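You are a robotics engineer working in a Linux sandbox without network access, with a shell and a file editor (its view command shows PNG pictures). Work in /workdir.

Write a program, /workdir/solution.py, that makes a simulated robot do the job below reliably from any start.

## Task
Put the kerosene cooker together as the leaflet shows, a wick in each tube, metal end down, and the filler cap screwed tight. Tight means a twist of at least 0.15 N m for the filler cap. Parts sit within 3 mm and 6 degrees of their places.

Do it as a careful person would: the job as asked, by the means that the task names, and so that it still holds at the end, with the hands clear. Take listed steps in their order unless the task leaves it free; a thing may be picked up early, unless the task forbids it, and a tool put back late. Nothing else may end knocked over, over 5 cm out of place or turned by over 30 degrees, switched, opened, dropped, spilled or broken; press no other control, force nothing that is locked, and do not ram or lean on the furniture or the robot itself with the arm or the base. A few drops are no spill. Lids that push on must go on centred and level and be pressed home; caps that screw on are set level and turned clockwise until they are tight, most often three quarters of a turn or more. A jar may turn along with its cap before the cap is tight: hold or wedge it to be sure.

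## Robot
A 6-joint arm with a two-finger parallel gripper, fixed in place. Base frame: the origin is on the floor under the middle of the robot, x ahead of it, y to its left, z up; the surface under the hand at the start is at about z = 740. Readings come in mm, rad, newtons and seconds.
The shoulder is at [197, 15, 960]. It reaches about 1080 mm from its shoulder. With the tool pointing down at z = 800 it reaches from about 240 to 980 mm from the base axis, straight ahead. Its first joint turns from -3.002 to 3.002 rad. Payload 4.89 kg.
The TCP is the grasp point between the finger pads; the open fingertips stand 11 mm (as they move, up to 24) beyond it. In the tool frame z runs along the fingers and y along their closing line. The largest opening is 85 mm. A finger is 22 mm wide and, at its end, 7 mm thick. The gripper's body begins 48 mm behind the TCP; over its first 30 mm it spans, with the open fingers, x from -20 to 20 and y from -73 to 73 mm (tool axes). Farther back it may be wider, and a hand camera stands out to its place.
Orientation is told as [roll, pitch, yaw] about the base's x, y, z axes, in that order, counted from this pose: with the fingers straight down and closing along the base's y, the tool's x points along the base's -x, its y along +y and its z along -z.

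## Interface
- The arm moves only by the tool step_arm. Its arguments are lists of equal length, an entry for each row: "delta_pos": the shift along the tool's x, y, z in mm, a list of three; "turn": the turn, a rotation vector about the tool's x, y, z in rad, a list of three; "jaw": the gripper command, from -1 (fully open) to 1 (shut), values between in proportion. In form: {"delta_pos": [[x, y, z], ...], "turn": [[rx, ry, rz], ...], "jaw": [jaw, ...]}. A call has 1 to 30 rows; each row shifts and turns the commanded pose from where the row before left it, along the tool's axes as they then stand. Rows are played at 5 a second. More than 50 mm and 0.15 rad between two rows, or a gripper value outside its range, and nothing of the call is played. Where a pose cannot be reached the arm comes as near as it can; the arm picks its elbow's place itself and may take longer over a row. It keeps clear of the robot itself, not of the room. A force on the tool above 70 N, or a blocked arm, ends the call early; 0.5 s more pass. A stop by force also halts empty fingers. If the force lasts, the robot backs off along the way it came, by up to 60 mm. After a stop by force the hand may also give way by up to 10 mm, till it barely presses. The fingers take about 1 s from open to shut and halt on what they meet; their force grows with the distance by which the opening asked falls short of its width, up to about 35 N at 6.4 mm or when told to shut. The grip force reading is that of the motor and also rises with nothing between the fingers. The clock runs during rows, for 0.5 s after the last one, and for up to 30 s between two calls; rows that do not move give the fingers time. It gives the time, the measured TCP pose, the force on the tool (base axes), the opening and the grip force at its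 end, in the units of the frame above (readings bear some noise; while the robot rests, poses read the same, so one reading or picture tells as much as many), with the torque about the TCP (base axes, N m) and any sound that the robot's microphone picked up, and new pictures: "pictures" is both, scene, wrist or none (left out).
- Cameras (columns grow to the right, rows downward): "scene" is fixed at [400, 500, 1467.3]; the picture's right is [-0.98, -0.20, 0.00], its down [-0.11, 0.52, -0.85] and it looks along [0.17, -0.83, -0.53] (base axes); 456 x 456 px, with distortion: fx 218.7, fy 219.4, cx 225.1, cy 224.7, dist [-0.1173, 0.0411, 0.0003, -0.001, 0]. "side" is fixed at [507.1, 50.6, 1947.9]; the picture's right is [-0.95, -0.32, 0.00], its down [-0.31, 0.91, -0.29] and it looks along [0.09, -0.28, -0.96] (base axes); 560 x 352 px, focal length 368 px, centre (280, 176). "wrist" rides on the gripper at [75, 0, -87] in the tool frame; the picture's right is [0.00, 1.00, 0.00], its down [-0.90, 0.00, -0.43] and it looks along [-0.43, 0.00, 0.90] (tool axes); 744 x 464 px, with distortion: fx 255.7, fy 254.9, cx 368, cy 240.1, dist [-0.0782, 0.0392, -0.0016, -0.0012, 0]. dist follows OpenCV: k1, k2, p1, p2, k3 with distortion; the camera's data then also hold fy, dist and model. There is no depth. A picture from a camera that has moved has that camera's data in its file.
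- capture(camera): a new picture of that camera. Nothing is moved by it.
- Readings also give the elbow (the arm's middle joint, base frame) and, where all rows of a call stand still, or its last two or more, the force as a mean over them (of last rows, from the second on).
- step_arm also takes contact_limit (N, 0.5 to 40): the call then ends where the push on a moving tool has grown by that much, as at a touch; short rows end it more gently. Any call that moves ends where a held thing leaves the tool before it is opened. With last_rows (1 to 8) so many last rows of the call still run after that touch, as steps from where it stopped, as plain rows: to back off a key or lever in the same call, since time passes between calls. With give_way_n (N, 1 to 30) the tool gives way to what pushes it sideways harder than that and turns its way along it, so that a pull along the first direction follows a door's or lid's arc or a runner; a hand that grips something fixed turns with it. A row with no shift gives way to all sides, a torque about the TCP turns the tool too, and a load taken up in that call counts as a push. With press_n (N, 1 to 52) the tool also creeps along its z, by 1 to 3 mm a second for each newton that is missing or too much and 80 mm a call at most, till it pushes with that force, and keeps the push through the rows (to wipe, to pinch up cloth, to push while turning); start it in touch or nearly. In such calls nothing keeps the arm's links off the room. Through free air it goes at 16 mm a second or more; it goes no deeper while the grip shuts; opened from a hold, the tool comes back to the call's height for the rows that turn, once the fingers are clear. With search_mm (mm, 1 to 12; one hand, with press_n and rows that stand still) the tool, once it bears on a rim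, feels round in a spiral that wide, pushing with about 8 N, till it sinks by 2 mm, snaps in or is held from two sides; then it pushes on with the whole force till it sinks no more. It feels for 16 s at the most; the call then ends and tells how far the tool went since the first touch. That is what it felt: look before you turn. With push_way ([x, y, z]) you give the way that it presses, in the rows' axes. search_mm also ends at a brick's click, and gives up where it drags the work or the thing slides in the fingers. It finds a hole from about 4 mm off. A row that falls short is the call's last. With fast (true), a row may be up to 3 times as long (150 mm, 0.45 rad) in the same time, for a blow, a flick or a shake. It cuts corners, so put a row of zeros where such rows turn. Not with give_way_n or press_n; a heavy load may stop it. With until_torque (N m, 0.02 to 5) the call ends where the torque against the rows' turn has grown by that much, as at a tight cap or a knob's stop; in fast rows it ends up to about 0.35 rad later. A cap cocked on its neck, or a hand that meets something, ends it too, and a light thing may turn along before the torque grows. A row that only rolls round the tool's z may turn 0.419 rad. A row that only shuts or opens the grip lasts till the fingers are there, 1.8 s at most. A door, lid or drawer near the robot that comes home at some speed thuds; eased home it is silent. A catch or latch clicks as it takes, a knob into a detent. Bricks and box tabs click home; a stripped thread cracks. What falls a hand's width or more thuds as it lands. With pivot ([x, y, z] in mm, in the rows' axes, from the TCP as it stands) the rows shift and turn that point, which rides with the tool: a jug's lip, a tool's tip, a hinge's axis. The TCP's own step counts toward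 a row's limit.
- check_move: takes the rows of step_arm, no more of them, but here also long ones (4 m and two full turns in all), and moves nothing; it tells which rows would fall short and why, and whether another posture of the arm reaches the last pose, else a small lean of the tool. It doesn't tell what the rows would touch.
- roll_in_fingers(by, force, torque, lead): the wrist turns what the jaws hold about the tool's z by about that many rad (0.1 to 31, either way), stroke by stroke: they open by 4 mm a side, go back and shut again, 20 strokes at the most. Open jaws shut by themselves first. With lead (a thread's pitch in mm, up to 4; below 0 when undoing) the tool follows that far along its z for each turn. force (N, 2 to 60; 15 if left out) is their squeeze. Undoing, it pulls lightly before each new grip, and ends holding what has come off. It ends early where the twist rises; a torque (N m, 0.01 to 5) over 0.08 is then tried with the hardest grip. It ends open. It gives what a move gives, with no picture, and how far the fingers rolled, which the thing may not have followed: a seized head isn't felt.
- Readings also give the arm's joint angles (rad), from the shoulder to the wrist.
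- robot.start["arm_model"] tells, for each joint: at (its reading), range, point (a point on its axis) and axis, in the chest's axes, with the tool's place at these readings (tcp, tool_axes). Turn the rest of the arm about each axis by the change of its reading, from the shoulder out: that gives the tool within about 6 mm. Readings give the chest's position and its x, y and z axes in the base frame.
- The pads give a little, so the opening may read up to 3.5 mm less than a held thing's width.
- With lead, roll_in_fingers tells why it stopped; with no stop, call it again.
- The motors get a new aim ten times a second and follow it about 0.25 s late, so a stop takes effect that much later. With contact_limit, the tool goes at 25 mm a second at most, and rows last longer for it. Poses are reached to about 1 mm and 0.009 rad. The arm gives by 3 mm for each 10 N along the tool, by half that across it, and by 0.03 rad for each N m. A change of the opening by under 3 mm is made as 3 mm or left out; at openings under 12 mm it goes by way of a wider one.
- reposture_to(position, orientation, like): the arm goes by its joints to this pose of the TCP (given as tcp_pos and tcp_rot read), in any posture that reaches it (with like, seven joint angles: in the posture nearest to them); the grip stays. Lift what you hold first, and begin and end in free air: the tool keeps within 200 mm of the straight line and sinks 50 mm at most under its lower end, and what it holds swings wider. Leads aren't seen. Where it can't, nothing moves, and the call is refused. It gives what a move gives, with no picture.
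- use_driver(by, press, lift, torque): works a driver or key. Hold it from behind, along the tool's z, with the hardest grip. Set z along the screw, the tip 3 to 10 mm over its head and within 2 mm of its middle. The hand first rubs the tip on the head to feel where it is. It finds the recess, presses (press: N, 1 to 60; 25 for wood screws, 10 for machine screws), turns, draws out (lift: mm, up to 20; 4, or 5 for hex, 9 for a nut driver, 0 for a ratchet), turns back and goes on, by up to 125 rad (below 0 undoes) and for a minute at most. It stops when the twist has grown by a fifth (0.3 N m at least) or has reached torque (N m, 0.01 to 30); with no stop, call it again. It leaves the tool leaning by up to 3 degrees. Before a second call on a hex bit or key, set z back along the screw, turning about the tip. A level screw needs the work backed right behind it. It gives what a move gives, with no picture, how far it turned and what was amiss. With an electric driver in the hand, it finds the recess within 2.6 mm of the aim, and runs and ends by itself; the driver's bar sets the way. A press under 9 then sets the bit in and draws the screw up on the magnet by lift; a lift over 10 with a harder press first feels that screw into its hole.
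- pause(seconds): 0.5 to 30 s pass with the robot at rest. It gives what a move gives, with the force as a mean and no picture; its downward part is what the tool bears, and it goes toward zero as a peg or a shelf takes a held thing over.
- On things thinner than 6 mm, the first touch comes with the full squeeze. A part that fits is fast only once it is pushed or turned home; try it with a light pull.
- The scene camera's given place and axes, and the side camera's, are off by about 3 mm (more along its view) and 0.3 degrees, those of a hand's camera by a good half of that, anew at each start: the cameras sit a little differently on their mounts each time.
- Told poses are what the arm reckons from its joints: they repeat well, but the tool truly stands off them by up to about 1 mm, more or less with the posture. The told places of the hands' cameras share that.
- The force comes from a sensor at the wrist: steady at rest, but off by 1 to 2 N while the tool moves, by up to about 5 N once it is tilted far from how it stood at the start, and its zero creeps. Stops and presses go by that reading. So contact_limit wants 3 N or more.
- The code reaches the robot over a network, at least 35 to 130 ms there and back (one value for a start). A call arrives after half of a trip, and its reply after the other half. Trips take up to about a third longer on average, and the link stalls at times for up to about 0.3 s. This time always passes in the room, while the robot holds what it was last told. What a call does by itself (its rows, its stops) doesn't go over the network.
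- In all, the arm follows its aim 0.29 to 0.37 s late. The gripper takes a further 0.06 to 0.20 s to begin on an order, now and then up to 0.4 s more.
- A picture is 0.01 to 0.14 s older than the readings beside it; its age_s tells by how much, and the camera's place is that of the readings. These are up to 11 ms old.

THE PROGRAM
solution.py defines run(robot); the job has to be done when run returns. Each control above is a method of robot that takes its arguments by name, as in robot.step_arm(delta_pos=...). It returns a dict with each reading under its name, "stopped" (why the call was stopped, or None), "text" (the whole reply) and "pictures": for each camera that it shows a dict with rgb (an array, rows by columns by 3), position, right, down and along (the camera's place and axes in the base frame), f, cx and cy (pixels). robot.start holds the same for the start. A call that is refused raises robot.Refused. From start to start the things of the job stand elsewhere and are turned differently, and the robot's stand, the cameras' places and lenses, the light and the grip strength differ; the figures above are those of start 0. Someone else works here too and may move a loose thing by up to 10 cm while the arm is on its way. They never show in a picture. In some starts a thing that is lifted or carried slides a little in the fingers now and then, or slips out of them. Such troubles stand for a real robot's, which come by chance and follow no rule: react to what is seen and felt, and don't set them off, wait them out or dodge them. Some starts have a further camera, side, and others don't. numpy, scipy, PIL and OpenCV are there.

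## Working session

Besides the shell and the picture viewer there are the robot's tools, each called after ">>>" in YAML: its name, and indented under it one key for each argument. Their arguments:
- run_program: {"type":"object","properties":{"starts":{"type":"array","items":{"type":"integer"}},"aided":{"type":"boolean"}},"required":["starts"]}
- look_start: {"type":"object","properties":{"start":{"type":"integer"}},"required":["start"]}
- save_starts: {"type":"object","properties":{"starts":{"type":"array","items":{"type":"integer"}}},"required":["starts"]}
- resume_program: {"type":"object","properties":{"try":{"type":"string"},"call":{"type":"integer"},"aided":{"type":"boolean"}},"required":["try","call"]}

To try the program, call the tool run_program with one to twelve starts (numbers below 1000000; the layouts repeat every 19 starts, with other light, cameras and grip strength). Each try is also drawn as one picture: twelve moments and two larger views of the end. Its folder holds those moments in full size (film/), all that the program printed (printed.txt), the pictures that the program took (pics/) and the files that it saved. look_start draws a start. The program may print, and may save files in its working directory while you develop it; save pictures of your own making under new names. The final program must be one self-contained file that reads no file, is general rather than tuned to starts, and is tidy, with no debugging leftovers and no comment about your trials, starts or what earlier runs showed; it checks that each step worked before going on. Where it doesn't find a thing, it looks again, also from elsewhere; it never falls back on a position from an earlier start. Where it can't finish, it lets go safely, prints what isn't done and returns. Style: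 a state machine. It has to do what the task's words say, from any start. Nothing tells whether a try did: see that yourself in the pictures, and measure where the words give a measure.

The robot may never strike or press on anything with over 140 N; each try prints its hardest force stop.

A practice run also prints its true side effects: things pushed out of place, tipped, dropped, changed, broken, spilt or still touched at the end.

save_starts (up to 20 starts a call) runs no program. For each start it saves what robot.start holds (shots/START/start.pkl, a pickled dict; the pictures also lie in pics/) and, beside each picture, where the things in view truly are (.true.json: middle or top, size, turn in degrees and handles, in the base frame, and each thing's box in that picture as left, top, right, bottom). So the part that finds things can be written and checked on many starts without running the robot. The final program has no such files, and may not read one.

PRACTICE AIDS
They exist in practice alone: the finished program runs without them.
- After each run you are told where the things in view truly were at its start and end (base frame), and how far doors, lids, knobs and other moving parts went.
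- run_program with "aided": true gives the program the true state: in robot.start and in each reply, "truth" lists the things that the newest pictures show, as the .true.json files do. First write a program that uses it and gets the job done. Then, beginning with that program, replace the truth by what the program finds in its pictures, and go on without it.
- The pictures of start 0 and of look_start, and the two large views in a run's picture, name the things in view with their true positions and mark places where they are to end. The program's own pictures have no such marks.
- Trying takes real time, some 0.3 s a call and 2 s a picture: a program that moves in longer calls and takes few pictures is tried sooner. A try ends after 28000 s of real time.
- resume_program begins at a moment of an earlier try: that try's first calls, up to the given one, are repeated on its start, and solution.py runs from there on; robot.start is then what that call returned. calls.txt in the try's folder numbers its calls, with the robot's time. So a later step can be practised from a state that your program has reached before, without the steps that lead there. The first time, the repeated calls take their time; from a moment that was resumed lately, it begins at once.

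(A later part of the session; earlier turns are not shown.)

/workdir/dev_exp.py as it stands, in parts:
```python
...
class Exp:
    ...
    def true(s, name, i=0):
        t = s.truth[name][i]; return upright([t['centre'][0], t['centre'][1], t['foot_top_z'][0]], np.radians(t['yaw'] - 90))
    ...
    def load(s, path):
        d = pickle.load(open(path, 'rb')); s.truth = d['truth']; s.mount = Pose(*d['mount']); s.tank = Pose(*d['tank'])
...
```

```bash
cd /workdir && cat src/c_vision.py src/d_parts.py dev_exp.py build.sh
```

```text
# ---------------------------------------------------------------- fitting outlines to pictures

# How the colour changes across an edge, going outward; ANY takes a change of any kind.
ANY = np.zeros(3)
LIGHTER = np.full(3, 1 / 3)
REDDER = np.array([0.8, -0.8, 0.0])
YELLOWER = np.array([0.5, 0.5, -1.0])


class View:
    """A picture, its camera, and the hand as it stood in it."""

    def __init__(self, picture, mount, tool=None, opening=FULL_OPENING):
        self.rgb = np.asarray(picture["rgb"], np.float32)
        axes = np.array([picture["right"], picture["down"], picture["along"]], float).T
        self.told = Pose(picture["position"], turn(turn_vector(axes)))
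        self.camera = self.told * mount
        self.focal = np.array([picture["f"], picture.get("fy", picture["f"])])
        self.centre = np.array([picture["cx"], picture["cy"]])
        self.lens = np.array(picture.get("dist", np.zeros(5)), float)
        self.tool, self.opening = tool, opening
        self._smoothed = {}

    def pixel(self, q):
        """Where points given in the camera's frame appear."""
        depth = np.maximum(q[..., 2], 1.0)
        x, y = np.clip(q[..., 0] / depth, -3, 3), np.clip(q[..., 1] / depth, -3, 3)
        k1, k2, p1, p2, k3 = self.lens
        r2 = x * x + y * y
        gain = 1 + r2 * (k1 + r2 * (k2 + r2 * k3))
        return np.stack([x * gain + 2 * p1 * x * y + p2 * (r2 + 2 * x * x),
                         y * gain + 2 * p2 * x * y + p1 * (r2 + 2 * y * y)], -1) * self.focal + self.centre

    def project(self, points):
        return self.pixel(self.camera.local(points))

    def sees(self, points, blockers=()):
        """Whether points are in the picture and hidden neither by the hand nor by blockers."""
        uv = self.project(points)
        size = np.array(self.rgb.shape[1::-1])
        clear = np.all((uv > 4) & (uv < size - 5), axis=-1)
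        if self.tool is not None:
            boxes = [(low - 1, high + 1) for low, high in hand_boxes(self.opening)]
            clear &= ~in_boxes(self.tool.local(self.camera.p), self.tool.local(points), boxes)
        for pose, drums in blockers:
            clear &= ~in_drums(pose.local(self.camera.p), pose.local(points), drums)
        return clear

    def colours(self, uv, blur=0.6):
        if blur not in self._smoothed:
            self._smoothed[blur] = cv2.GaussianBlur(self.rgb, (0, 0), blur)
        flat = uv.reshape(-1, 2).astype(np.float32)
        grid = np.pad(flat, ((0, -len(flat) % 512), (0, 0))).reshape(-1, 512, 2)
        values = cv2.remap(self._smoothed[blur], grid, None, cv2.INTER_LINEAR,
                           borderMode=cv2.BORDER_REPLICATE)
        return values.reshape(-1, 3)[:len(flat)].reshape(uv.shape[:-1] + (3,))


class Sketch:
    """Collects the edges of a part that show from one eye point, in the part's frame."""

    def __init__(self, eye):
        self.eye = eye
        self.pieces = []

    def add(self, points, along, outward, tint, side=0):
        """side 1 keeps the edges of faces turned to the eye, -1 those of faces turned away."""
        rows = np.stack(np.broadcast_arrays(points, along, outward, tint), axis=1)
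        facing = ((self.eye - rows[:, 0]) * rows[:, 2]).sum(1)
        self.pieces.append(rows[side * facing >= 0])

    def rim(self, radius, z, tint, side=0, at=(0, 0, 0)):
        angles = np.linspace(0, 2 * np.pi, int(np.clip(radius * 2.5, 18, 120)), endpoint=False)
        out = heading(angles)
        self.add(np.add(at, z * Z) + radius * out, heading(angles + np.pi / 2), out, tint, side)

    def flanks(self, radius, bottom, top, tint, at=(0, 0, 0)):
        distance = apart(self.eye, at)
        if distance > radius + 12:
            heights = np.linspace(bottom, top, int(max(3, (top - bottom) / 3)))[:, None] * Z
            for sign in (-1, 1):
                out = heading(bearing(self.eye - at) + sign * np.arccos(radius / distance))
                self.add(heights + at + radius * out, Z, out, tint)

    def line(self, start, end, outward, tint, side=0):
        count = int(max(3, np.linalg.norm(end - start) / 2.5))
        self.add(np.linspace(start, end, count), unit(end - start), outward, tint, side)


class Edges:
    """The visible edge points of a part at a pose, as one view shows them."""

    def __init__(self, view, outline, pose, blockers=()):
        sketch = Sketch(pose.local(view.camera.p))
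        outline(sketch)
        rows = np.concatenate(sketch.pieces)
        self.drawn = len(rows)
        rows = rows[view.sees(pose.at(rows[:, 0]), blockers)]
        self.view, self.local, self.tint = view, rows[:, 0], rows[:, 3]
        self.points = pose.at(self.local)
        self.uv = view.project(self.points)
        along, outward = (view.project(pose.at(self.local + 0.1 * rows[:, k])) - self.uv for k in (1, 2))
        self.along = unit(along + 1e-12)
        self.normal = self.along[:, ::-1] * [1, -1]
        self.normal *= np.where((outward * self.normal).sum(1) < 0, -1, 1)[:, None]

    def contrast(self, change):
        """Colour changes (..., point, rgb) weighed by what each edge should show."""
        return np.where(self.tint.any(axis=1), (change * self.tint).sum(-1),
                        np.linalg.norm(change, axis=-1) / 1.7)

    def search(self, reach):
        """Offset (pixels, along the normal) and weight of the best edge near each point."""
        steps = np.arange(-reach - 1, reach + 1.01, 0.5)
        uv = self.uv + steps[:, None, None] * self.normal
        profile = sum(self.view.colours(uv + k * self.along) for k in (-0.8, 0, 0.8)) / 3
        slope, places = self.contrast(profile[2:] - profile[:-2]), steps[1:-1]
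        peak = (slope[1:-1] >= slope[:-2]) & (slope[1:-1] >= slope[2:])
        nearness = np.exp(-0.5 * (places[1:-1, None] / reach) ** 2)
        best = np.argmax(peak * slope[1:-1] * nearness, axis=0)
        index = np.arange(len(best))
        a, b, c = (slope[best + k, index] for k in range(3))
        offset = places[best + 1] + 0.25 * np.clip((a - c) / np.minimum(a - 2 * b + c, -1e-6), -2, 2)
        return offset, peak[best, index] * np.clip((b - 2) / 8, 0, 1)

    def slopes(self):
        """Change of each point's offset with its place in the camera's frame."""
        q = self.view.camera.local(self.points)
        return q, np.stack([((self.view.pixel(q + 0.01 * e) - self.uv) * self.normal).sum(1) / 0.01
                            for e in (X, Y, Z)], axis=1)


def scan(views, outline, pose, changes, blockers=(), blur=1.0):
    """Edge evidence, from 0 to 1, for a part at pose shifted by each of changes."""
    total, count = np.zeros(len(changes)), 0
    for view in views:
        edges = Edges(view, outline, pose, blockers)
        if len(edges.uv):
            uv = view.project(edges.points + changes[:, None])
            across = edges.normal * max(1.0, blur)
            contrast = edges.contrast(view.colours(uv + across, blur) - view.colours(uv - across, blur))
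            total += (contrast / (np.abs(contrast) + 12)).sum(1)
            count += len(edges.uv)
    return total / max(count, 8)


def shifts(radius, step, a=X, b=Y):
    line = np.arange(-(radius // step), radius // step + 1) * step
    i, j = (g.ravel() for g in np.meshgrid(line, line))
    keep = np.hypot(i, j) <= radius + 1e-6
    return i[keep, None] * a + j[keep, None] * b


class Fit:
    """Fits a part's pose, and if asked the camera's mount, to the edges in some views.

    slack is how far the pose may be off, as shifts along and turns about its own axes.
    """

    def __init__(self, views, outline, pose, slack, blockers=(), reaches=(4, 3, 2, 1.5),
                 mount=None, mount_slack=(1e-6,) * 6):
        self.pose, self.mount, self.quality, self.count = pose, mount, 0.0, 0
        prior = 1 / np.maximum(np.concatenate([slack, mount_slack]), 1e-6) ** 2
        change = np.zeros(12)
        for reach in reaches:
            rows, offsets, weights = [], [], []
            for view in views:
                edges = Edges(view, outline, self.pose, blockers)
                if len(edges.uv):
                    q, by_camera = edges.slopes()
                    by_part = by_camera @ view.camera.R.T @ self.pose.R
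                    rows.append(np.hstack([by_part, np.cross(edges.local, by_part),
                                           -by_camera, -np.cross(q, by_camera)]))
                    offset, weight = edges.search(reach)
                    offsets.append(offset)
                    weights.append(weight)
            if not rows:
                return
            rows, offsets, weights = np.vstack(rows), np.concatenate(offsets), np.concatenate(weights)
            step = np.zeros(12)
            for _ in range(6):
                trust = weights / (1 + ((offsets - rows @ step) / (0.35 * reach)) ** 2)
                normal = (rows.T * trust) @ rows + np.diag(prior)
                step = np.linalg.solve(normal, (rows.T * trust) @ offsets - prior * change)
            change += step
            self.pose = pose * Pose(change[:3], turn(change[3:6]))
            if mount is not None:
                self.mount = mount * Pose(change[6:9], turn(change[9:]))
                for view in views:
                    view.camera = view.told * self.mount
        self.count = len(weights)
        self.quality = float((weights * (np.abs(offsets - rows @ step) < 0.9)).sum() / max(self.count, 8))
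        self.spread = np.sqrt(np.diag(np.linalg.inv(normal)))[:6]


# ---------------------------------------------------------------- the parts

TUBES = [36 * heading(np.radians(30 + 60 * k)) + 96 * Z for k in range(6)]
SOCKETS = [100 * heading(np.radians(60 + 120 * k)) + 75 * Z for k in range(3)]
NECK = np.array([98.0, 0.0, 100.0])
BURNER = np.array([0.0, 0.0, 96.0])
RING_HOLES = [100 * heading(np.radians(60 + 120 * k)) for k in range(3)]
TANK_DRUMS = [(0, 0, 121, 0, 47), (0, 0, 66, 89, 95), (0, 0, 60, 95, 103), (98, 0, 13.5, 50, 100)]


def tank_outline(sketch, neck=True, tubes=range(6), sockets=range(3), burner=True):
    sketch.rim(121.5, 48.5, -REDDER, side=-1)
    if burner:
        sketch.rim(66, 95, REDDER)
    if neck:
        sketch.rim(10.2, 0, LIGHTER, at=NECK)
        sketch.rim(13.5, 0, ANY, side=-1, at=NECK)
    for k in sockets:
        sketch.rim(6.9, 0, X, at=SOCKETS[k])
    for k in tubes:
        sketch.rim(8, 0.5, -YELLOWER, at=TUBES[k])
        sketch.rim(5.55, -0.3, Y, at=TUBES[k])


def strainer_outline(sketch):
    sketch.rim(13, 29, -YELLOWER, side=-1)
    sketch.rim(13, 27, -YELLOWER, side=1)
    sketch.rim(7.5, 29, ANY)


def cap_outline(sketch):
    sketch.rim(17.2, 16, -YELLOWER, side=-1)
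    sketch.rim(17.2, 0, -YELLOWER, side=1)


def wick_outline(sketch):
    sketch.rim(5, 62, -Z, side=-1)
    sketch.rim(5, 62, ANY, side=1)
    sketch.flanks(5, 24, 60, ANY)


def drum_outline(radius, height):
    def outline(sketch):
        sketch.rim(radius, height, ANY)
        sketch.rim(radius, 0, ANY, side=1)
        sketch.flanks(radius, 4, height - 4, ANY)
    return outline


def leg_outline(sketch):
    sketch.rim(6.5, 142, ANY, side=-1)
    sketch.rim(11.7, 19, LIGHTER)
    sketch.flanks(6.5, 32, 138, ANY)


def ring_outline(sketch):
    sketch.rim(68, 3, REDDER, side=1)
    sketch.rim(68, 1, REDDER, side=-1)
    sketch.rim(117.2, 18, -REDDER, side=-1)
    sketch.rim(117.2, 0, -REDDER, side=1)
    for hole in RING_HOLES:
        sketch.rim(5, 3, REDDER, at=hole)


def grate_outline(sketch):
    for radius, tint, top_side in ((67, LIGHTER, -1), (60, -LIGHTER, 1)):
        sketch.rim(radius, 10.6, tint, side=top_side)
        sketch.rim(radius, 0, tint, side=-top_side)
    for k in range(4):
        along, across = heading(k * np.pi / 2), heading((k + 1) * np.pi / 2)
        for z, side in ((28, -1), (11.5, 1)):
            for sign in (-1, 1):
                face = z * Z + sign * 3.5 * across
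                sketch.line(face + 28 * along, face + 54 * along, sign * across, LIGHTER, side)
                sketch.line(face + 72 * along, face + 85 * along, sign * across, LIGHTER, side)
            for sign, radius in ((-1, 25.5), (1, 87.7)):
                end = z * Z + radius * along
                sketch.line(end - 2 * across, end + 2 * across, sign * along, LIGHTER, side)


import pickle, os
np.set_printoptions(precision=2, suppress=True, linewidth=160)
def clearance(points, drums):
    d = np.array(drums, float)
    side = np.linalg.norm(points[:, None, :2] - d[:, :2], axis=-1) - d[:, 2]; up = points[:, None, 2] - d[:, 3]
    return np.where((side > 0) & (up > 0), np.hypot(side, up), np.maximum(side, up)).min()
class Exp:
    def __init__(s, robot):
        s.robot = robot; s.a = Arm(robot); s.mount = Pose(); s.truth = {}; s.note(robot.start); s.table = 740.0; s.below = 25
    def note(s, r):
        got = {}
        for t in r.get('truth', []): got.setdefault(t['name'], []).append(t)
        for k, v in got.items():
            if len(v) >= len(s.truth.get(k, [])): s.truth[k] = v
        return got
    def drums(s, skip):
        out = []
        for k, v in s.truth.items():
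            for t in v:
                if 'holder' in k or k == 'leaflet' or apart(t['centre'], skip) < 3: continue
                c = t['centre']
                if k == 'stove tank': out += [(c[0], c[1], 122, 795), (c[0], c[1], 66, 843), (*s.tank.at(NECK)[:2], 18, 851)]
                else: out.append((c[0], c[1], t['size'][0] / 2 if k != 'stove leg' else 7, t['foot_top_z'][1]))
        return out
    def best(s, make, opening, skip):
        a = s.a; H = hand_points(opening); D = s.drums(skip); out = []
        for r in np.radians(np.arange(-150, 151, 10)):
            y = a.outward(skip) + r; P = make(y)
            if all(a.reaches(p) for p in P): out.append((min(25, *[clearance(p.at(H), D) for p in P]) - abs(r), y, r))
        print(' best', np.array(max(out))); return max(out)[1]
    def look(s):
        r = s.robot.capture(camera='wrist'); s.seen = s.note(r)
        return View(r['pictures']['wrist'], s.mount, s.a.pose, s.a.width)
    def true(s, name, i=0):
        t = s.truth[name][i]; return upright([t['centre'][0], t['centre'][1], t['foot_top_z'][0]], np.radians(t['yaw'] - 90))
    def say(s, tag):
        a = s.a; print(tag, 'p', a.pose.p, 'F', a.force, 'T', a.torque, 'w', a.width, a.reply['grasp_force'], 't', a.reply['time_s'], (a.stopped or '')[:60], a.reply.get('sound', ''))
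    def tell(s, *names):
        for n in names:
            for t in s.seen.get(n, []):
                if n == 'stove wick' and t['centre'][2] < 790 and t['tilt'] == 0: continue
                print('   truth', n, t['centre'], t['yaw'], t['tilt'], t['foot_top_z'])
    def inward(s, p):
        while s.a.posture(p)[0] > 809: p = p.shifted(-5 * heading(bearing(p.p - s.a.hub)))
        return p
    def travel(s, goal, z=1000):
        a = s.a; up = Pose([*a.aim.p[:2], max(z, a.aim.p[2])], a.aim.R); over = Pose([*goal.p[:2], max(z, goal.p[2])], goal.R)
        if not a.move(s.inward(up), s.inward(over), goal): s.say('TRAVEL STOP')
    def calibrate(s):
        a = s.a; tank = s.true('stove tank'); views = []; y0 = a.outward(tank.p)
        for z, yaws in ((1010, (1.57, -1.57)), (910, (-1.7, 0, 1.7))):
            for y in yaws:
                a.move(Pose([*tank.p[:2], z], pointing(y0 + y)), rest=2); views.append(s.look())
        ch = shifts(6, 1); tank = tank.shifted(ch[scan(views, tank_outline, tank, ch).argmax()])
        f = Fit(views, tank_outline, tank, (5, 5, 1, .002, .002, .05), [(tank, TANK_DRUMS[1:2] + TANK_DRUMS[3:])], (6, 4, 3, 2, 1.5, 1.5), Pose(), (2, 2, 2, .004, .004, .004))
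        s.mount = f.mount; s.tank = upright(f.pose.p, f.pose.yaw)
        print('calib', f.pose.p, np.degrees(f.pose.yaw), 'true', s.true('stove tank').p, np.degrees(s.true('stove tank').yaw), 'mount', f.mount.p, 1e3 * turn_vector(f.mount.R), f.quality)
    def lookpose(s, g, top, yaw, height=40):
        R = pointing(yaw); return s.inward(Pose(g.p + (top + height) * Z - R @ (CAMERA_IN_TOOL * [1, 1, 0]), R))
    def locate(s, name, outline, goal, g, yawslack=1e-6, z=950):
        a = s.a; g0 = g
        s.travel(goal, z); v = s.look()
        ch = shifts(6, .7); g = g.shifted(ch[scan([v], outline, g, ch).argmax()])
        f = Fit([v], outline, g, (3, 3, .5, 1e-6, 1e-6, yawslack), reaches=(3, 2, 1.5))
        print('locate', name, f.pose.p, np.degrees(f.pose.yaw).round(1), 'true', g0.p, np.degrees(g0.yaw).round(), 'q', round(f.quality, 2), f.count); return f.pose
    def tips(s, tips, R, width): return Pose(tips - R[:, 2] * tip_reach(width), R)
    def pick(s, goal, opening, above=30):
        a = s.a; a.opening = opening
        a.move(s.inward(goal.shifted(max(above, a.aim.p[2] - goal.p[2]) * Z)), goal.shifted(above * Z)); a.settle(goal.shifted(above * Z)); a.feel(-above * Z, 5); s.say(' down'); print('   err', a.pose.p - goal.p)
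        a.grip(0); s.say(' shut')
    def retank(s, outline=tank_outline, blockers=(), v=None):
        v = v or s.look(); f = Fit([v], outline, s.tank, (2, 2, 1, 1e-6, 1e-6, .02), [(s.tank, TANK_DRUMS[1:2] + TANK_DRUMS[3:])] + list(blockers))
        print(' tank', f.pose.p - s.tank.p, np.degrees(f.pose.yaw - s.tank.yaw).round(2), round(f.quality, 2), f.count); return f.pose
    def save(s, tag):
        pickle.dump({k: v for k, v in s.__dict__.items() if k in ('truth', 'table')} | dict(mount=(s.mount.p, s.mount.R), tank=(s.tank.p, s.tank.R)), open(tag + '.pkl', 'wb'))
    def load(s, path):
        d = pickle.load(open(path, 'rb')); s.truth = d['truth']; s.mount = Pose(*d['mount']); s.tank = Pose(*d['tank'])
    def bring(s, held, target, z=950, lift=10):
        a = s.a; goal = target.shifted(lift * Z) * held.inv(); s.travel(goal, z); s.say(' brought'); return goal
    def simple(s, name, outline, top, tipz, opening, width, g=None, above=30):
        g = g or s.true(name); grasp = lambda y, p: s.tips(p.p + tipz * Z, pointing(y), width)
        y = s.best(lambda y: [s.lookpose(g, top, y), grasp(y, g)], opening, g.p); s.a.opening = opening
        p = s.locate(name, outline, s.lookpose(g, top, y), g); s.pick(grasp(y, p), opening, above)
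        return p, s.a.pose.inv() * p, y
    def strainer(s):
        a = s.a; p, held, y = s.simple('fuel strainer', strainer_outline, 29, 23, 40, 26)
        s.bring(held, upright(s.tank.at(NECK), p.yaw)); t = s.retank()
        goal = upright(t.at(NECK) + 5 * Z, p.yaw) * held.inv(); a.move(goal); a.settle(goal, held.p); s.say(' hover')
        a.feel(-35 * Z); s.say(' in'); print('  part z', (a.pose * held).p - t.at(NECK))
        a.move(a.aim.shifted(Z)); a.grip(36); a.move(a.aim.shifted(40 * Z)); s.look(); s.tell('fuel strainer')
    def cap(s):
        a = s.a; p, held, yaw = s.simple('filler cap', cap_outline, 17, 5, 50, 35)
        dy = a.outward(s.tank.at(NECK)) + 2.7 - yaw
        s.bring(held, upright(s.tank.at(NECK), p.yaw + dy), lift=12); t = s.retank(lambda k: tank_outline(k, neck=False))
        goal = upright(t.at(NECK) + 7 * Z, p.yaw + dy) * held.inv(); a.move(goal); a.settle(goal, held.p); s.say(' hover')
        a.feel(-25 * Z); s.say(' on'); print('  part z', (a.pose * held).p - t.at(NECK))
        a.play([STILL] * 3, press_n=8, search_mm=2); s.say(' searched'); print(a.reply['text'][-300:]); print('  part z', (a.pose * held).p - t.at(NECK))
        for stroke in range(4):
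            for i in range(5):
                ok = a.play([(np.zeros(3), Z * .27)] * 4, press_n=5, until_torque=.25); s.say(' turn %d' % i)
                if not ok: break
            if not ok: break
            a.grip(43); a.move(Pose(a.aim.p + Z, pointing(a.outward(a.aim.p) + 2.7))); a.grip(0); s.say(' regrip')
        print(a.reply['text']); s.look(); s.tell('filler cap', 'stove tank')
        a.grip(43); a.move(a.aim.shifted(40 * Z)); s.look(); s.tell('filler cap')
    def wick(s, g, k):
        a = s.a; p, held, y = s.simple('stove wick', wick_outline, 62, 52, 24, 10, g, 20)
        s.bring(held, upright(s.tank.at(TUBES[k]), p.yaw), 945, 15); t = s.retank(lambda o: tank_outline(o, neck=False, tubes=range(k + 1, 6)))
        goal = upright(t.at(TUBES[k]) + 5 * Z, p.yaw) * held.inv(); a.move(goal); a.settle(goal, held.p); s.say(' hover')
        a.feel(-50 * Z); s.say(' in'); print('  part z', (a.pose * held).p - t.at(TUBES[k]))
        a.move(a.aim.shifted(Z)); a.grip(18); a.move(a.aim.shifted(40 * Z)); s.look(); s.tell('stove wick')
def run(robot):
    e = Exp(robot); a = e.a
    e.calibrate(); e.save('calib')
    a.move(Pose([650, -150, 1000], pointing(-.78))); e.look()
    wicks = [e.true('stove wick', i) for i in range(len(e.truth['stove wick']))]; print(len(wicks))
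    e.strainer(); e.cap()
    for k in range(6): e.wick(wicks[k], k)
    e.save('wicks')
#!/bin/bash
cd /workdir; cat src/[a-z]_*.py "$@" > solution.py; python3 -c "import solution"
```

View /workdir/runs/008_start17/film.png

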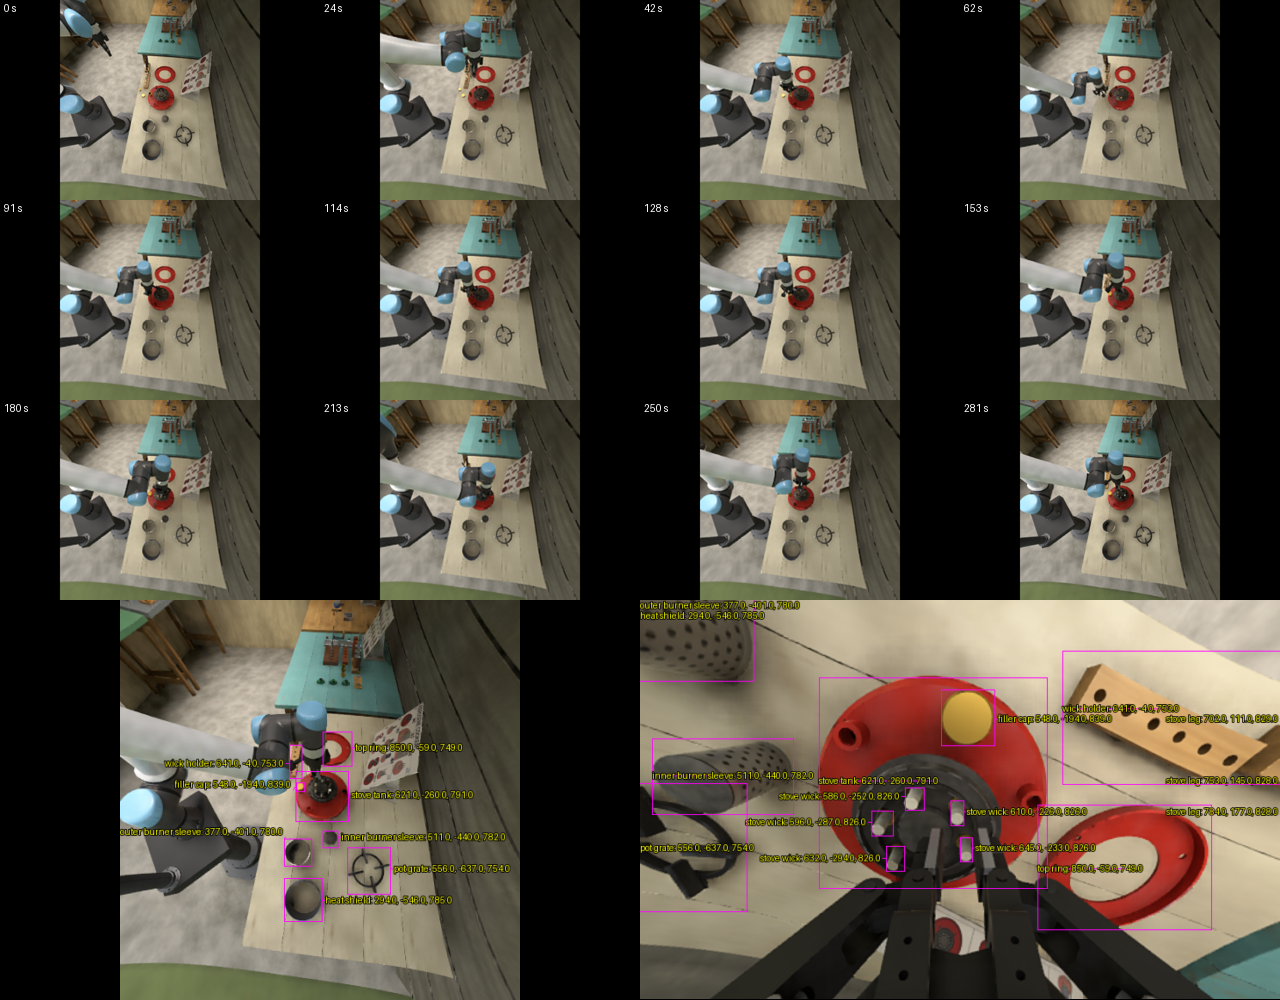

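```bash
cd /workdir && cat survey.txt | head -60; tail -30 runs/008_start17/calls.txt; ls runs/008_start17/pics | wc -l; python3 -c "
import pickle
s=pickle.load(open('shots/0/start.pkl','rb'))
print(s['arm_model']); print(s.keys())"; nproc; free -g
```

```text
===== 0 [252.3, -507.1, 1053.8] [0.0, 0.0, 0.0] ['scene', 'wrist', 'side'] [-1.457, 0.103, 0.0, 1.693, 1.794, 1.571, -1.459] [197.  16.   0.] [-0.3, 0.1, 960.0]
    scene [ 400.  500. 1467.] (456, 456, 3) 218.7 [-0.1173  0.0411  0.0003 -0.001   0.    ]
    wrist [ 178. -506. 1141.] (464, 744, 3) 255.7 [-0.0782  0.0392 -0.0016 -0.0012  0.    ]
    side [ 507.   51. 1948.] (352, 560, 3) 368.5 None
   filler cap [579.0, -275.0, 748.0] [35.0, 35.0, 17.0] -91.0 0 [740.0, 757.0] {}
   fuel strainer [661.0, -218.0, 754.0] [26.0, 26.0, 29.0] 153.0 0 [740.0, 769.0] {}
   heat shield [322.0, -577.0, 785.0] [128.0, 128.0, 90.0] -172.0 0 [740.0, 830.0] {}
   inner burner sleeve [578.0, -515.0, 782.0] [56.0, 56.0, 84.0] -128.0 0 [740.0, 824.0] {}
   outer burner sleeve [466.0, -413.0, 780.0] [98.0, 98.0, 80.0] -131.0 0 [740.0, 820.0] {}
   pot grate [457.0, -762.0, 754.0] [176.0, 176.0, 29.0] 16.0 0 [740.0, 769.0] {}
   stove leg [840.0, 10.0, 828.0] [24.0, 24.0, 156.0] -140.0 0 [750.0, 906.0] {}
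   stove leg [874.0, 39.0, 828.0] [24.0, 24.0, 156.0] -140.0 0 [750.0, 906.0] {}
   stove leg [908.0, 68.0, 828.0] [24.0, 24.0, 156.0] -140.0 0 [750.0, 906.0] {}
   stove tank [735.0, -372.0, 791.0] [244.0, 244.0, 103.0] -133.0 0 [740.0, 843.0] {}
   top ring [997.0, -140.0, 749.0] [235.0, 235.0, 18.0] -58.0 0 [740.0, 758.0] {}
===== 1 [559.4, 29.6, 1081.1] [0.0, -0.002, 0.002] ['scene', 'wrist', 'side'] [-0.211, -0.012, 0.0, 1.74, 1.73, 1.571, -0.213] [ 89. 135.   0.] [-0.0, -0.1, 960.1]
    scene [ 400. -500. 1467.] (456, 456, 3) 184.9 [-0.1173  0.0411  0.0003 -0.001   0.    ]
    wrist [ 483.   30. 1168.] (464, 744, 3) 255.7 [-0.0782  0.0392 -0.0016 -0.0012  0.    ]
    side [ 551. -468. 2007.] (352, 560, 3) 273.4 None
   fuel strainer [284.0, -423.0, 754.0] [26.0, 26.0, 29.0] 46.0 0 [740.0, 769.0] {}
   heat shield [312.0, -556.0, 785.0] [128.0, 128.0, 90.0] 68.0 0 [740.0, 830.0] {}
   inner burner sleeve [465.0, -500.0, 782.0] [56.0, 56.0, 84.0] -110.0 0 [740.0, 824.0] {}
   outer burner sleeve [397.0, -411.0, 780.0] [98.0, 98.0, 80.0] -134.0 0 [740.0, 820.0] {}
   pot grate [441.0, -735.0, 754.0] [176.0, 176.0, 29.0] -70.0 0 [740.0, 769.0] {}
   stove leg [769.0, 15.0, 828.0] [24.0, 24.0, 156.0] -139.0 0 [750.0, 906.0] {}
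   stove leg [803.0, 44.0, 828.0] [24.0, 24.0, 156.0] -139.0 0 [750.0, 906.0] {}
   stove leg [836.0, 74.0, 828.0] [24.0, 24.0, 156.0] -139.0 0 [750.0, 906.0] {}
   stove tank [683.0, -399.0, 791.0] [244.0, 244.0, 103.0] 136.0 0 [740.0, 843.0] {}
   stove wick [511.0, -226.0, 777.0] [10.0, 10.0, 62.0] -135.0 0 [746.0, 808.0] {}
   stove wick [535.0, -202.0, 777.0] [10.0, 10.0, 62.0] -135.0 0 [746.0, 808.0] {}
   stove wick [559.0, -178.0, 777.0] [10.0, 10.0, 62.0] -135.0 0 [746.0, 808.0] {}
   stove wick [583.0, -154.0, 777.0] [10.0, 10.0, 62.0] -135.0 0 [746.0, 808.0] {}
   stove wick [607.0, -130.0, 777.0] [10.0, 10.0, 62.0] -135.0 0 [746.0, 808.0] {}
   stove wick [631.0, -106.0, 777.0] [10.0, 10.0, 62.0] -135.0 0 [746.0, 808.0] {}
   top ring [934.0, -99.0, 749.0] [235.0, 235.0, 18.0] 36.0 0 [740.0, 758.0] {}
===== 2 [473.8, -291.3, 1010.4] [0.0, 0.0, 0.0] ['scene', 'wrist', 'side'] [-0.881, 0.044, 0.0, 1.871, 1.915, 1.571, -0.881] [166.  88.   0.] [-0.0, -0.3, 960.0]
    scene [ 400.  650. 1467.] (456, 456, 3) 209.9 [-0.1173  0.0411  0.0003 -0.001   0.    ]
    wrist [ 400. -290. 1098.] (464, 744, 3) 255.7 [-0.0782  0.0392 -0.0016 -0.0012  0.    ]
    side [ 585.  188. 2206.] (352, 560, 3) 462.4 None
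   filler cap [634.0, -225.0, 748.0] [35.0, 35.0, 17.0] -15.0 0 [740.0, 757.0] {}
   fuel strainer [582.0, -272.0, 754.0] [26.0, 26.0, 29.0] -93.0 0 [740.0, 769.0] {}
   heat shield [340.0, -562.0, 785.0] [128.0, 128.0, 90.0] -15.0 0 [740.0, 830.0] {}
   inner burner sleeve [721.0, -555.0, 782.0] [56.0, 56.0, 84.0] 45.0 0 [740.0, 824.0] {}
   outer burner sleeve [496.0, -416.0, 780.0] [98.0, 98.0, 80.0] 1.0 0 [740.0, 820.0] {}
   pot grate [604.0, -661.0, 754.0] [176.0, 176.0, 29.0] 127.0 0 [740.0, 769.0] {}
   stove leg [907.0, 74.0, 828.0] [24.0, 24.0, 156.0] -143.0 0 [750.0, 906.0] {}
   stove leg [943.0, 102.0, 828.0] [24.0, 24.0, 156.0] -143.0 0 [750.0, 906.0] {}
   stove leg [979.0, 129.0, 828.0] [24.0, 24.0, 156.0] -143.0 0 [750.0, 906.0] {}
   stove tank [777.0, -333.0, 791.0] [244.0, 244.0, 103.0] -141.0 0 [740.0, 843.0] {}
   stove wick [715.0, -148.0, 777.0] [10.0, 10.0, 62.0] -133.0 0 [746.0, 808.0] {}
   stove wick [738.0, -123.0, 777.0] [10.0, 10.0, 62.0] -133.0 0 [746.0, 808.0] {}
   top ring [993.0, -111.0, 749.0] [235.0, 235.0, 18.0] -136.0 0 [740.0, 758.0] {}
   wick holder [773.0, -86.0, 753.0] [200.0, 45.0, 26.0] -133.0 0 [740.0, 766.0] {}
===== 3 [468.4, -174.5, 1007.5] [-0.002, 0.0, 0.0] ['scene', 'wrist', 'side'] [-0.71, -0.106, 0.0, 2.025, 1.918, 1.571, -0.71] [150. 105.   0.] [0.0, 0.1, 960.0]
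    scene [ 400.  650. 1467.] (456, 456, 3) 220.0 [-0.1173  0.0411  0.0003 -0.001   0.    ]
    wrist [ 394. -176. 1095.] (464, 744, 3) 255.7 [-0.0782  0.0392 -0.0016 -0.0012  0.    ]
    side [ 268.  -35. 2297.] (352, 560, 3) 439.3 None
   filler cap [878.0, -181.0, 748.0] [35.0, 35.0, 17.0] 106.0 0 [740.0, 757.0] {}
   fuel strainer [551.0, -386.0, 754.0] [26.0, 26.0, 29.0] 146.0 0 [740.0, 769.0] {}
   heat shield [257.0, -437.0, 785.0] [128.0, 128.0, 90.0] -135.0 0 [740.0, 830.0] {}
134 241.3 s capture
135 242.8 s step_arm
136 244.5 s step_arm
137 246.2 s step_arm
138 249.1 s step_arm
139 249.1 s capture
140 250.2 s step_arm
141 252.2 s step_arm
142 253.3 s step_arm
143 254.8 s step_arm
144 255.9 s step_arm
145 255.9 s capture
146 259.5 s step_arm
147 259.6 s capture
148 261.1 s step_arm
149 262.2 s step_arm
150 263.3 s step_arm
151 265.0 s step_arm
152 266.4 s step_arm
153 269.4 s step_arm
154 269.4 s capture
155 270.5 s step_arm
156 271.6 s step_arm
157 272.7 s step_arm
158 273.8 s step_arm
159 277.2 s step_arm
160 278.3 s step_arm
161 279.6 s step_arm
162 280.7 s step_arm
163 280.8 s capture
68
{'at': [-1.45822, 0.10228, 0.0, 1.69245, 1.7949, 1.5708, -1.45857], 'range': [[-2.96706, 2.96706], [-1.65806, 1.95477], [0.0, 0.0], [0.03491, 2.86234], [-1.15192, 4.76475], [-2.96706, 2.96706], [-3.05433, 3.05433]], 'point': [[60.0, 0.0, 0.0], [197.1, 15.5, 0.0], [197.1, 15.5, 0.0], [71.8, -42.4, 422.8], [114.8, -422.2, 335.7], [241.0, -407.9, 335.7], [252.2, -507.2, 235.7]], 'axis': [[0.0, 0.0, 1.0], [0.9937, 0.1124, 0.0], [0.0, 0.0, 0.0], [0.9937, 0.1124, 0.0], [-0.9937, -0.1124, 0.0], [-0.1124, 0.9937, -0.0001], [0.0001, -0.0001, -1.0]], 'slides': [False, False, False, False, False, False, False], 'tcp': [252.3, -507.3, 93.7], 'tool_axes': [[-1.0, -0.0003, -0.0001], [-0.0003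, 1.0, -0.0001], [0.0001, -0.0001, -1.0]]}
dict_keys(['stopped', 'text', 'time_s', 'tcp_pos', 'tcp_rot', 'ft_force', 'torque', 'grip_width', 'grasp_force', 'joint angles', 'elbow', 'chest position', 'chest axes', 'pictures', 'arm_model'])
2
               total        used        free      shared  buff/cache   available
Mem:               3           0           3           0           0           3
Swap:              0           0           0
```

```bash
cd /workdir && ls runs/008_start17/pics | tr '\n' ' '; cat crop.py mont.py; sed -n 55,85p runs/008_start17/calls.txt
```

```text
000_scene.json 000_scene.png 000_side.json 000_side.png 000_wrist.json 000_wrist.png 002_wrist.json 002_wrist.png 005_wrist.json 005_wrist.png 007_wrist.json 007_wrist.png 010_wrist.json 010_wrist.png 012_wrist.json 012_wrist.png 015_wrist.json 015_wrist.png 018_wrist.json 018_wrist.png 025_wrist.json 025_wrist.png 035_wrist.json 035_wrist.png 039_wrist.json 039_wrist.png 049_wrist.json 049_wrist.png 083_wrist.json 083_wrist.png 086_wrist.json 086_wrist.png 089_wrist.json 089_wrist.png 096_wrist.json 096_wrist.png 104_wrist.json 104_wrist.png 106_wrist.json 106_wrist.png 116_wrist.json 116_wrist.png 126_wrist.json 126_wrist.png 128_wrist.json 128_wrist.png 135_wrist.json 135_wrist.png 144_wrist.json 144_wrist.png 146_wrist.json 146_wrist.png 153_wrist.json 153_wrist.png 160_wrist.json 160_wrist.png 162_wrist.json 162_wrist.png 167_wrist.json 167_wrist.png 174_wrist.json 174_wrist.png 176_wrist.json 176_wrist.png 184_wrist.json 184_wrist.png 194_wrist.json 194_wrist.png import sys, cv2, numpy as np
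# crop.py out cols scale gain file:x0,y0,x1,y1 ...
out=sys.argv[1]; cols=int(sys.argv[2]); sc=float(sys.argv[3]); g=float(sys.argv[4]); ims=[]
for a in sys.argv[5:]:
    f,_,b=a.partition(':'); im=cv2.imread(f)
    if b:
        x0,y0,x1,y1=map(int,b.split(',')); im=im[y0:y1,x0:x1]
    im=(255*(im/255.)**(1/g)).astype(np.uint8)
    im=cv2.resize(im,None,fx=sc,fy=sc,interpolation=cv2.INTER_CUBIC if sc>1 else cv2.INTER_AREA)
    cv2.putText(im,f.split('/')[-1][:-4],(5,16),0,0.5,(0,255,255),1); ims.append(im)
h=max(i.shape[0] for i in ims); w=max(i.shape[1] for i in ims)
ims=[cv2.copyMakeBorder(i,0,h-i.shape[0],0,w-i.shape[1],0) for i in ims]
while len(ims)%cols: ims.append(np.zeros_like(ims[0]))
cv2.imwrite(out,np.vstack([np.hstack(ims[i:i+cols]) for i in range(0,len(ims),cols)]))
import sys, cv2, numpy as np
out=sys.argv[1]; cols=int(sys.argv[2]); sc=float(sys.argv[3]); ims=[]
for f in sys.argv[4:]:
    im=cv2.imread(f); im=cv2.resize(im,None,fx=sc,fy=sc,interpolation=cv2.INTER_CUBIC if sc>1 else cv2.INTER_AREA)
    cv2.putText(im,'/'.join(f.split('/')[-3::2])[:-4],(5,16),0,0.5,(0,255,255),1); ims.append(im)
h=max(i.shape[0] for i in ims); w=max(i.shape[1] for i in ims)
ims=[cv2.copyMakeBorder(i,0,h-i.shape[0],0,w-i.shape[1],0) for i in ims]
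while len(ims)%cols: ims.append(np.zeros_like(ims[0]))
cv2.imwrite(out,np.vstack([np.hstack(ims[i:i+cols]) for i in range(0,len(ims),cols)]))
55 116.7 s step_arm
56 118.2 s step_arm
57 119.6 s step_arm
58 121.4 s step_arm
59 128.1 s step_arm
60 131.3 s step_arm
61 132.9 s step_arm
62 134.4 s step_arm
63 135.9 s step_arm
64 137.0 s step_arm
65 137.1 s capture
66 138.6 s step_arm
67 139.7 s step_arm
68 139.7 s capture
69 143.5 s step_arm
70 143.5 s capture
71 145.1 s step_arm
72 146.2 s step_arm
73 147.9 s step_arm
74 149.6 s step_arm
75 153.2 s step_arm
76 153.3 s capture
77 154.4 s step_arm
78 155.5 s step_arm
79 158.2 s step_arm
80 159.3 s step_arm
81 161.2 s step_arm
82 162.3 s step_arm
83 162.3 s capture
84 168.3 s step_arm
85 168.3 s capture
```

```bash
cd /workdir && P=runs/008_start17/pics; python3 crop.py /tmp/a.png 2 1 1.1 $P/086_wrist.png $P/089_wrist.png $P/096_wrist.png $P/106_wrist.png $P/128_wrist.png $P/146_wrist.png
```

```text
(no output)
```

View /tmp/a.png

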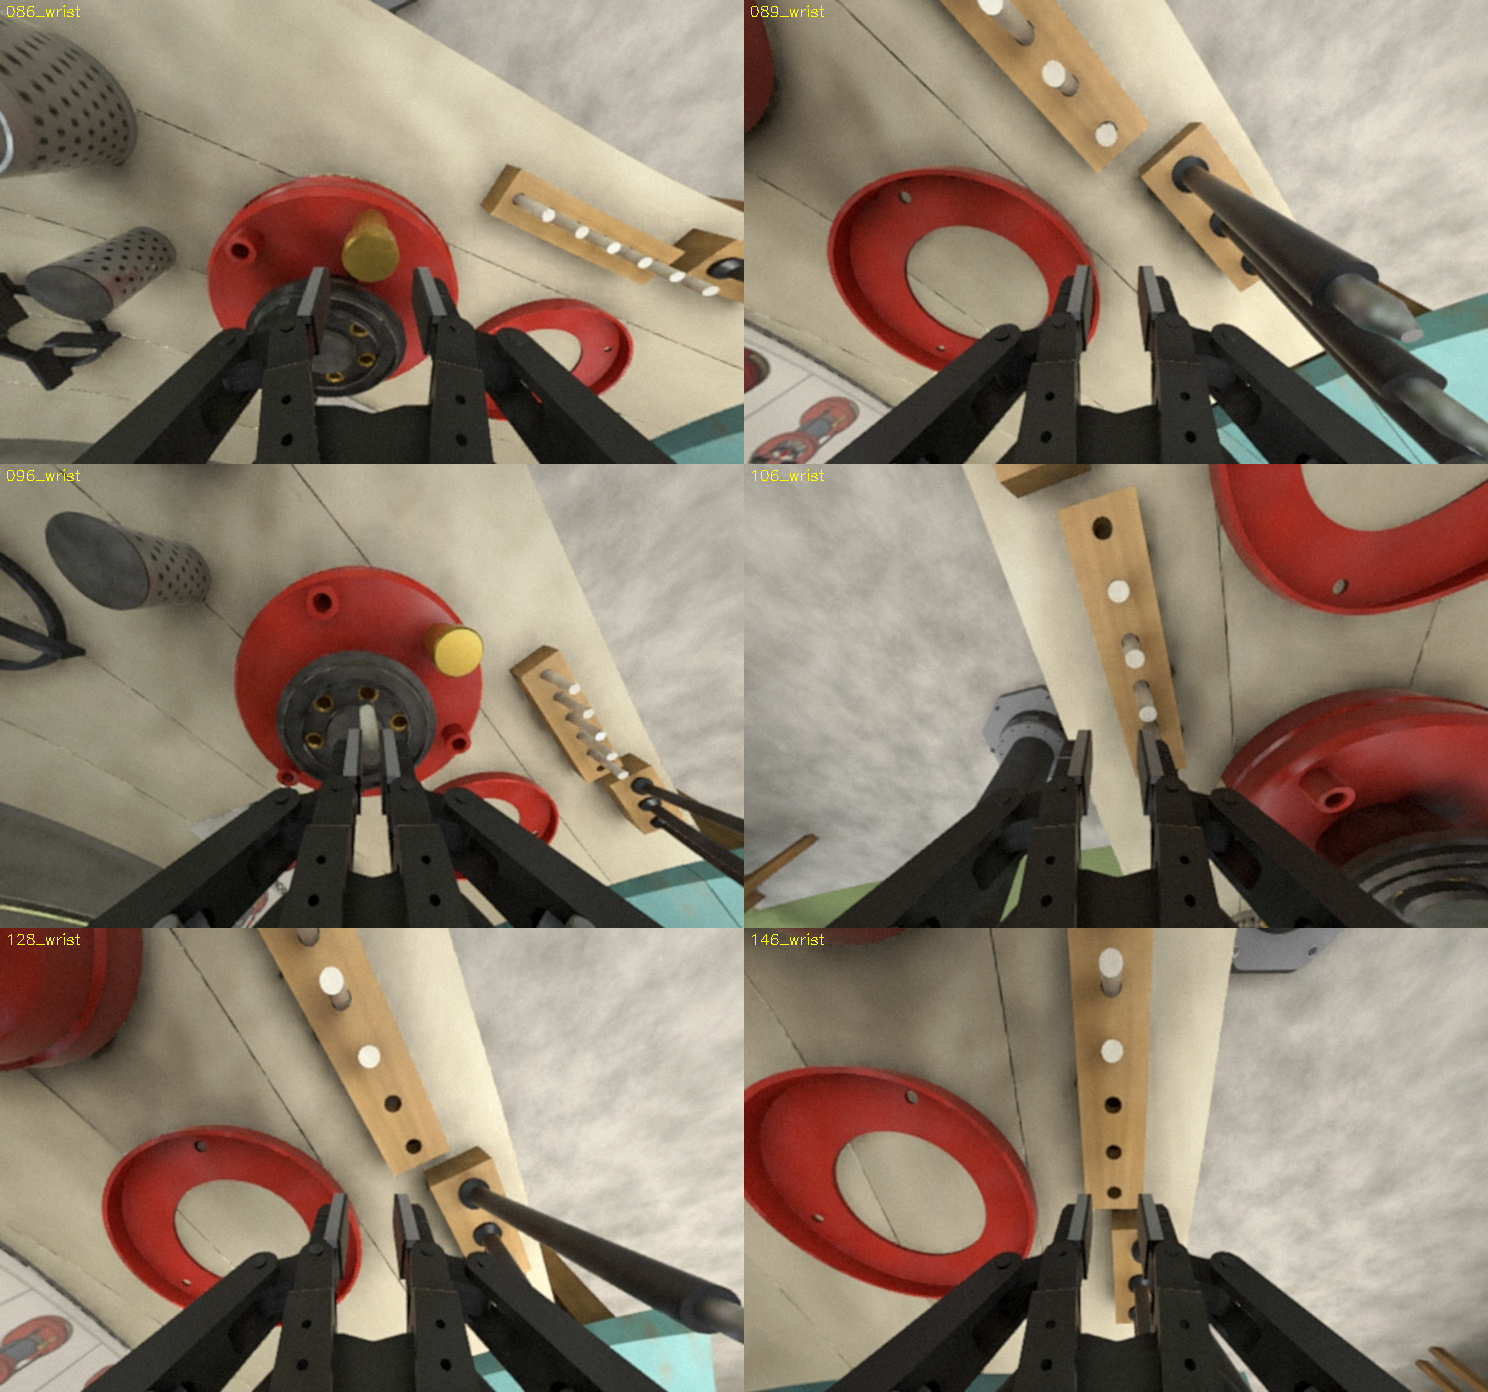

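```bash
cd /workdir && P=runs/008_start17/pics; python3 crop.py /tmp/a.png 3 3 1.3 $P/025_wrist.png:290,180,450,350 $P/039_wrist.png:290,180,450,350 $P/049_wrist.png:290,180,450,350 $P/096_wrist.png:290,180,450,350 $P/135_wrist.png:290,180,450,350 $P/184_wrist.png:290,180,450,350; python3 - <<'E'
import json,glob
for s in range(19):
    T={}
    for f in glob.glob(f'shots/{s}/pics/*.true.json'):
        d=json.load(open(f))
        d=d if isinstance(d,list) else d.get('things',d)
        for t in d: T[t['name']]=t
    print(s,[ (k,v['centre'],v['size'],v['yaw'],v.get('tilt'),v['foot_top_z']) for k,v in T.items() if k in('leaflet','stove tank')], set(T)-{'leaflet','stove tank','filler cap','fuel strainer','heat shield','inner burner sleeve','outer burner sleeve','pot grate','stove leg','stove wick','top ring','wick holder'})
E
```

```text
0 [('stove tank', [735.0, -372.0, 791.0], [244.0, 244.0, 103.0], -133.0, 0, [740.0, 843.0])] set()
1 [('stove tank', [683.0, -399.0, 791.0], [244.0, 244.0, 103.0], 136.0, 0, [740.0, 843.0])] set()
2 [('stove tank', [777.0, -333.0, 791.0], [244.0, 244.0, 103.0], -141.0, 0, [740.0, 843.0])] set()
3 [('stove tank', [679.0, -219.0, 791.0], [244.0, 244.0, 103.0], -137.0, 0, [740.0, 843.0])] set()
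4 [('stove tank', [782.0, -273.0, 791.0], [244.0, 244.0, 103.0], -152.0, 0, [740.0, 843.0])] set()
5 [('stove tank', [710.0, -202.0, 791.0], [244.0, 244.0, 103.0], -139.0, 0, [740.0, 843.0])] set()
6 [('stove tank', [780.0, -209.0, 791.0], [244.0, 244.0, 103.0], 48.0, 0, [740.0, 843.0])] set()
7 [('stove tank', [803.0, -184.0, 791.0], [244.0, 244.0, 103.0], 47.0, 0, [740.0, 843.0])] set()
8 [('stove tank', [839.0, -223.0, 791.0], [244.0, 244.0, 103.0], 148.0, 0, [740.0, 843.0])] set()
9 [('stove tank', [669.0, -283.0, 791.0], [244.0, 244.0, 103.0], -132.0, 0, [740.0, 843.0])] set()
10 [('stove tank', [767.0, -388.0, 791.0], [244.0, 244.0, 103.0], -129.0, 0, [740.0, 843.0])] set()
11 [('stove tank', [733.0, -176.0, 791.0], [244.0, 244.0, 103.0], 124.0, 0, [740.0, 843.0])] set()
12 [('stove tank', [753.0, -292.0, 791.0], [244.0, 244.0, 103.0], 137.0, 0, [740.0, 843.0])] set()
13 [('stove tank', [804.0, -291.0, 791.0], [244.0, 244.0, 103.0], -130.0, 0, [740.0, 843.0])] set()
14 [('stove tank', [694.0, -201.0, 791.0], [244.0, 244.0, 103.0], -133.0, 0, [740.0, 843.0])] set()
15 [('stove tank', [728.0, -234.0, 791.0], [244.0, 244.0, 103.0], -135.0, 0, [740.0, 843.0])] set()
16 [('stove tank', [836.0, -297.0, 791.0], [244.0, 244.0, 103.0], 124.0, 0, [740.0, 843.0])] set()
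17 [('stove tank', [622.0, -260.0, 791.0], [244.0, 244.0, 103.0], -132.0, 0, [740.0, 843.0])] {'leg holder'}
18 [('stove tank', [772.0, -267.0, 791.0], [244.0, 244.0, 103.0], -32.0, 0, [740.0, 843.0])] set()
```

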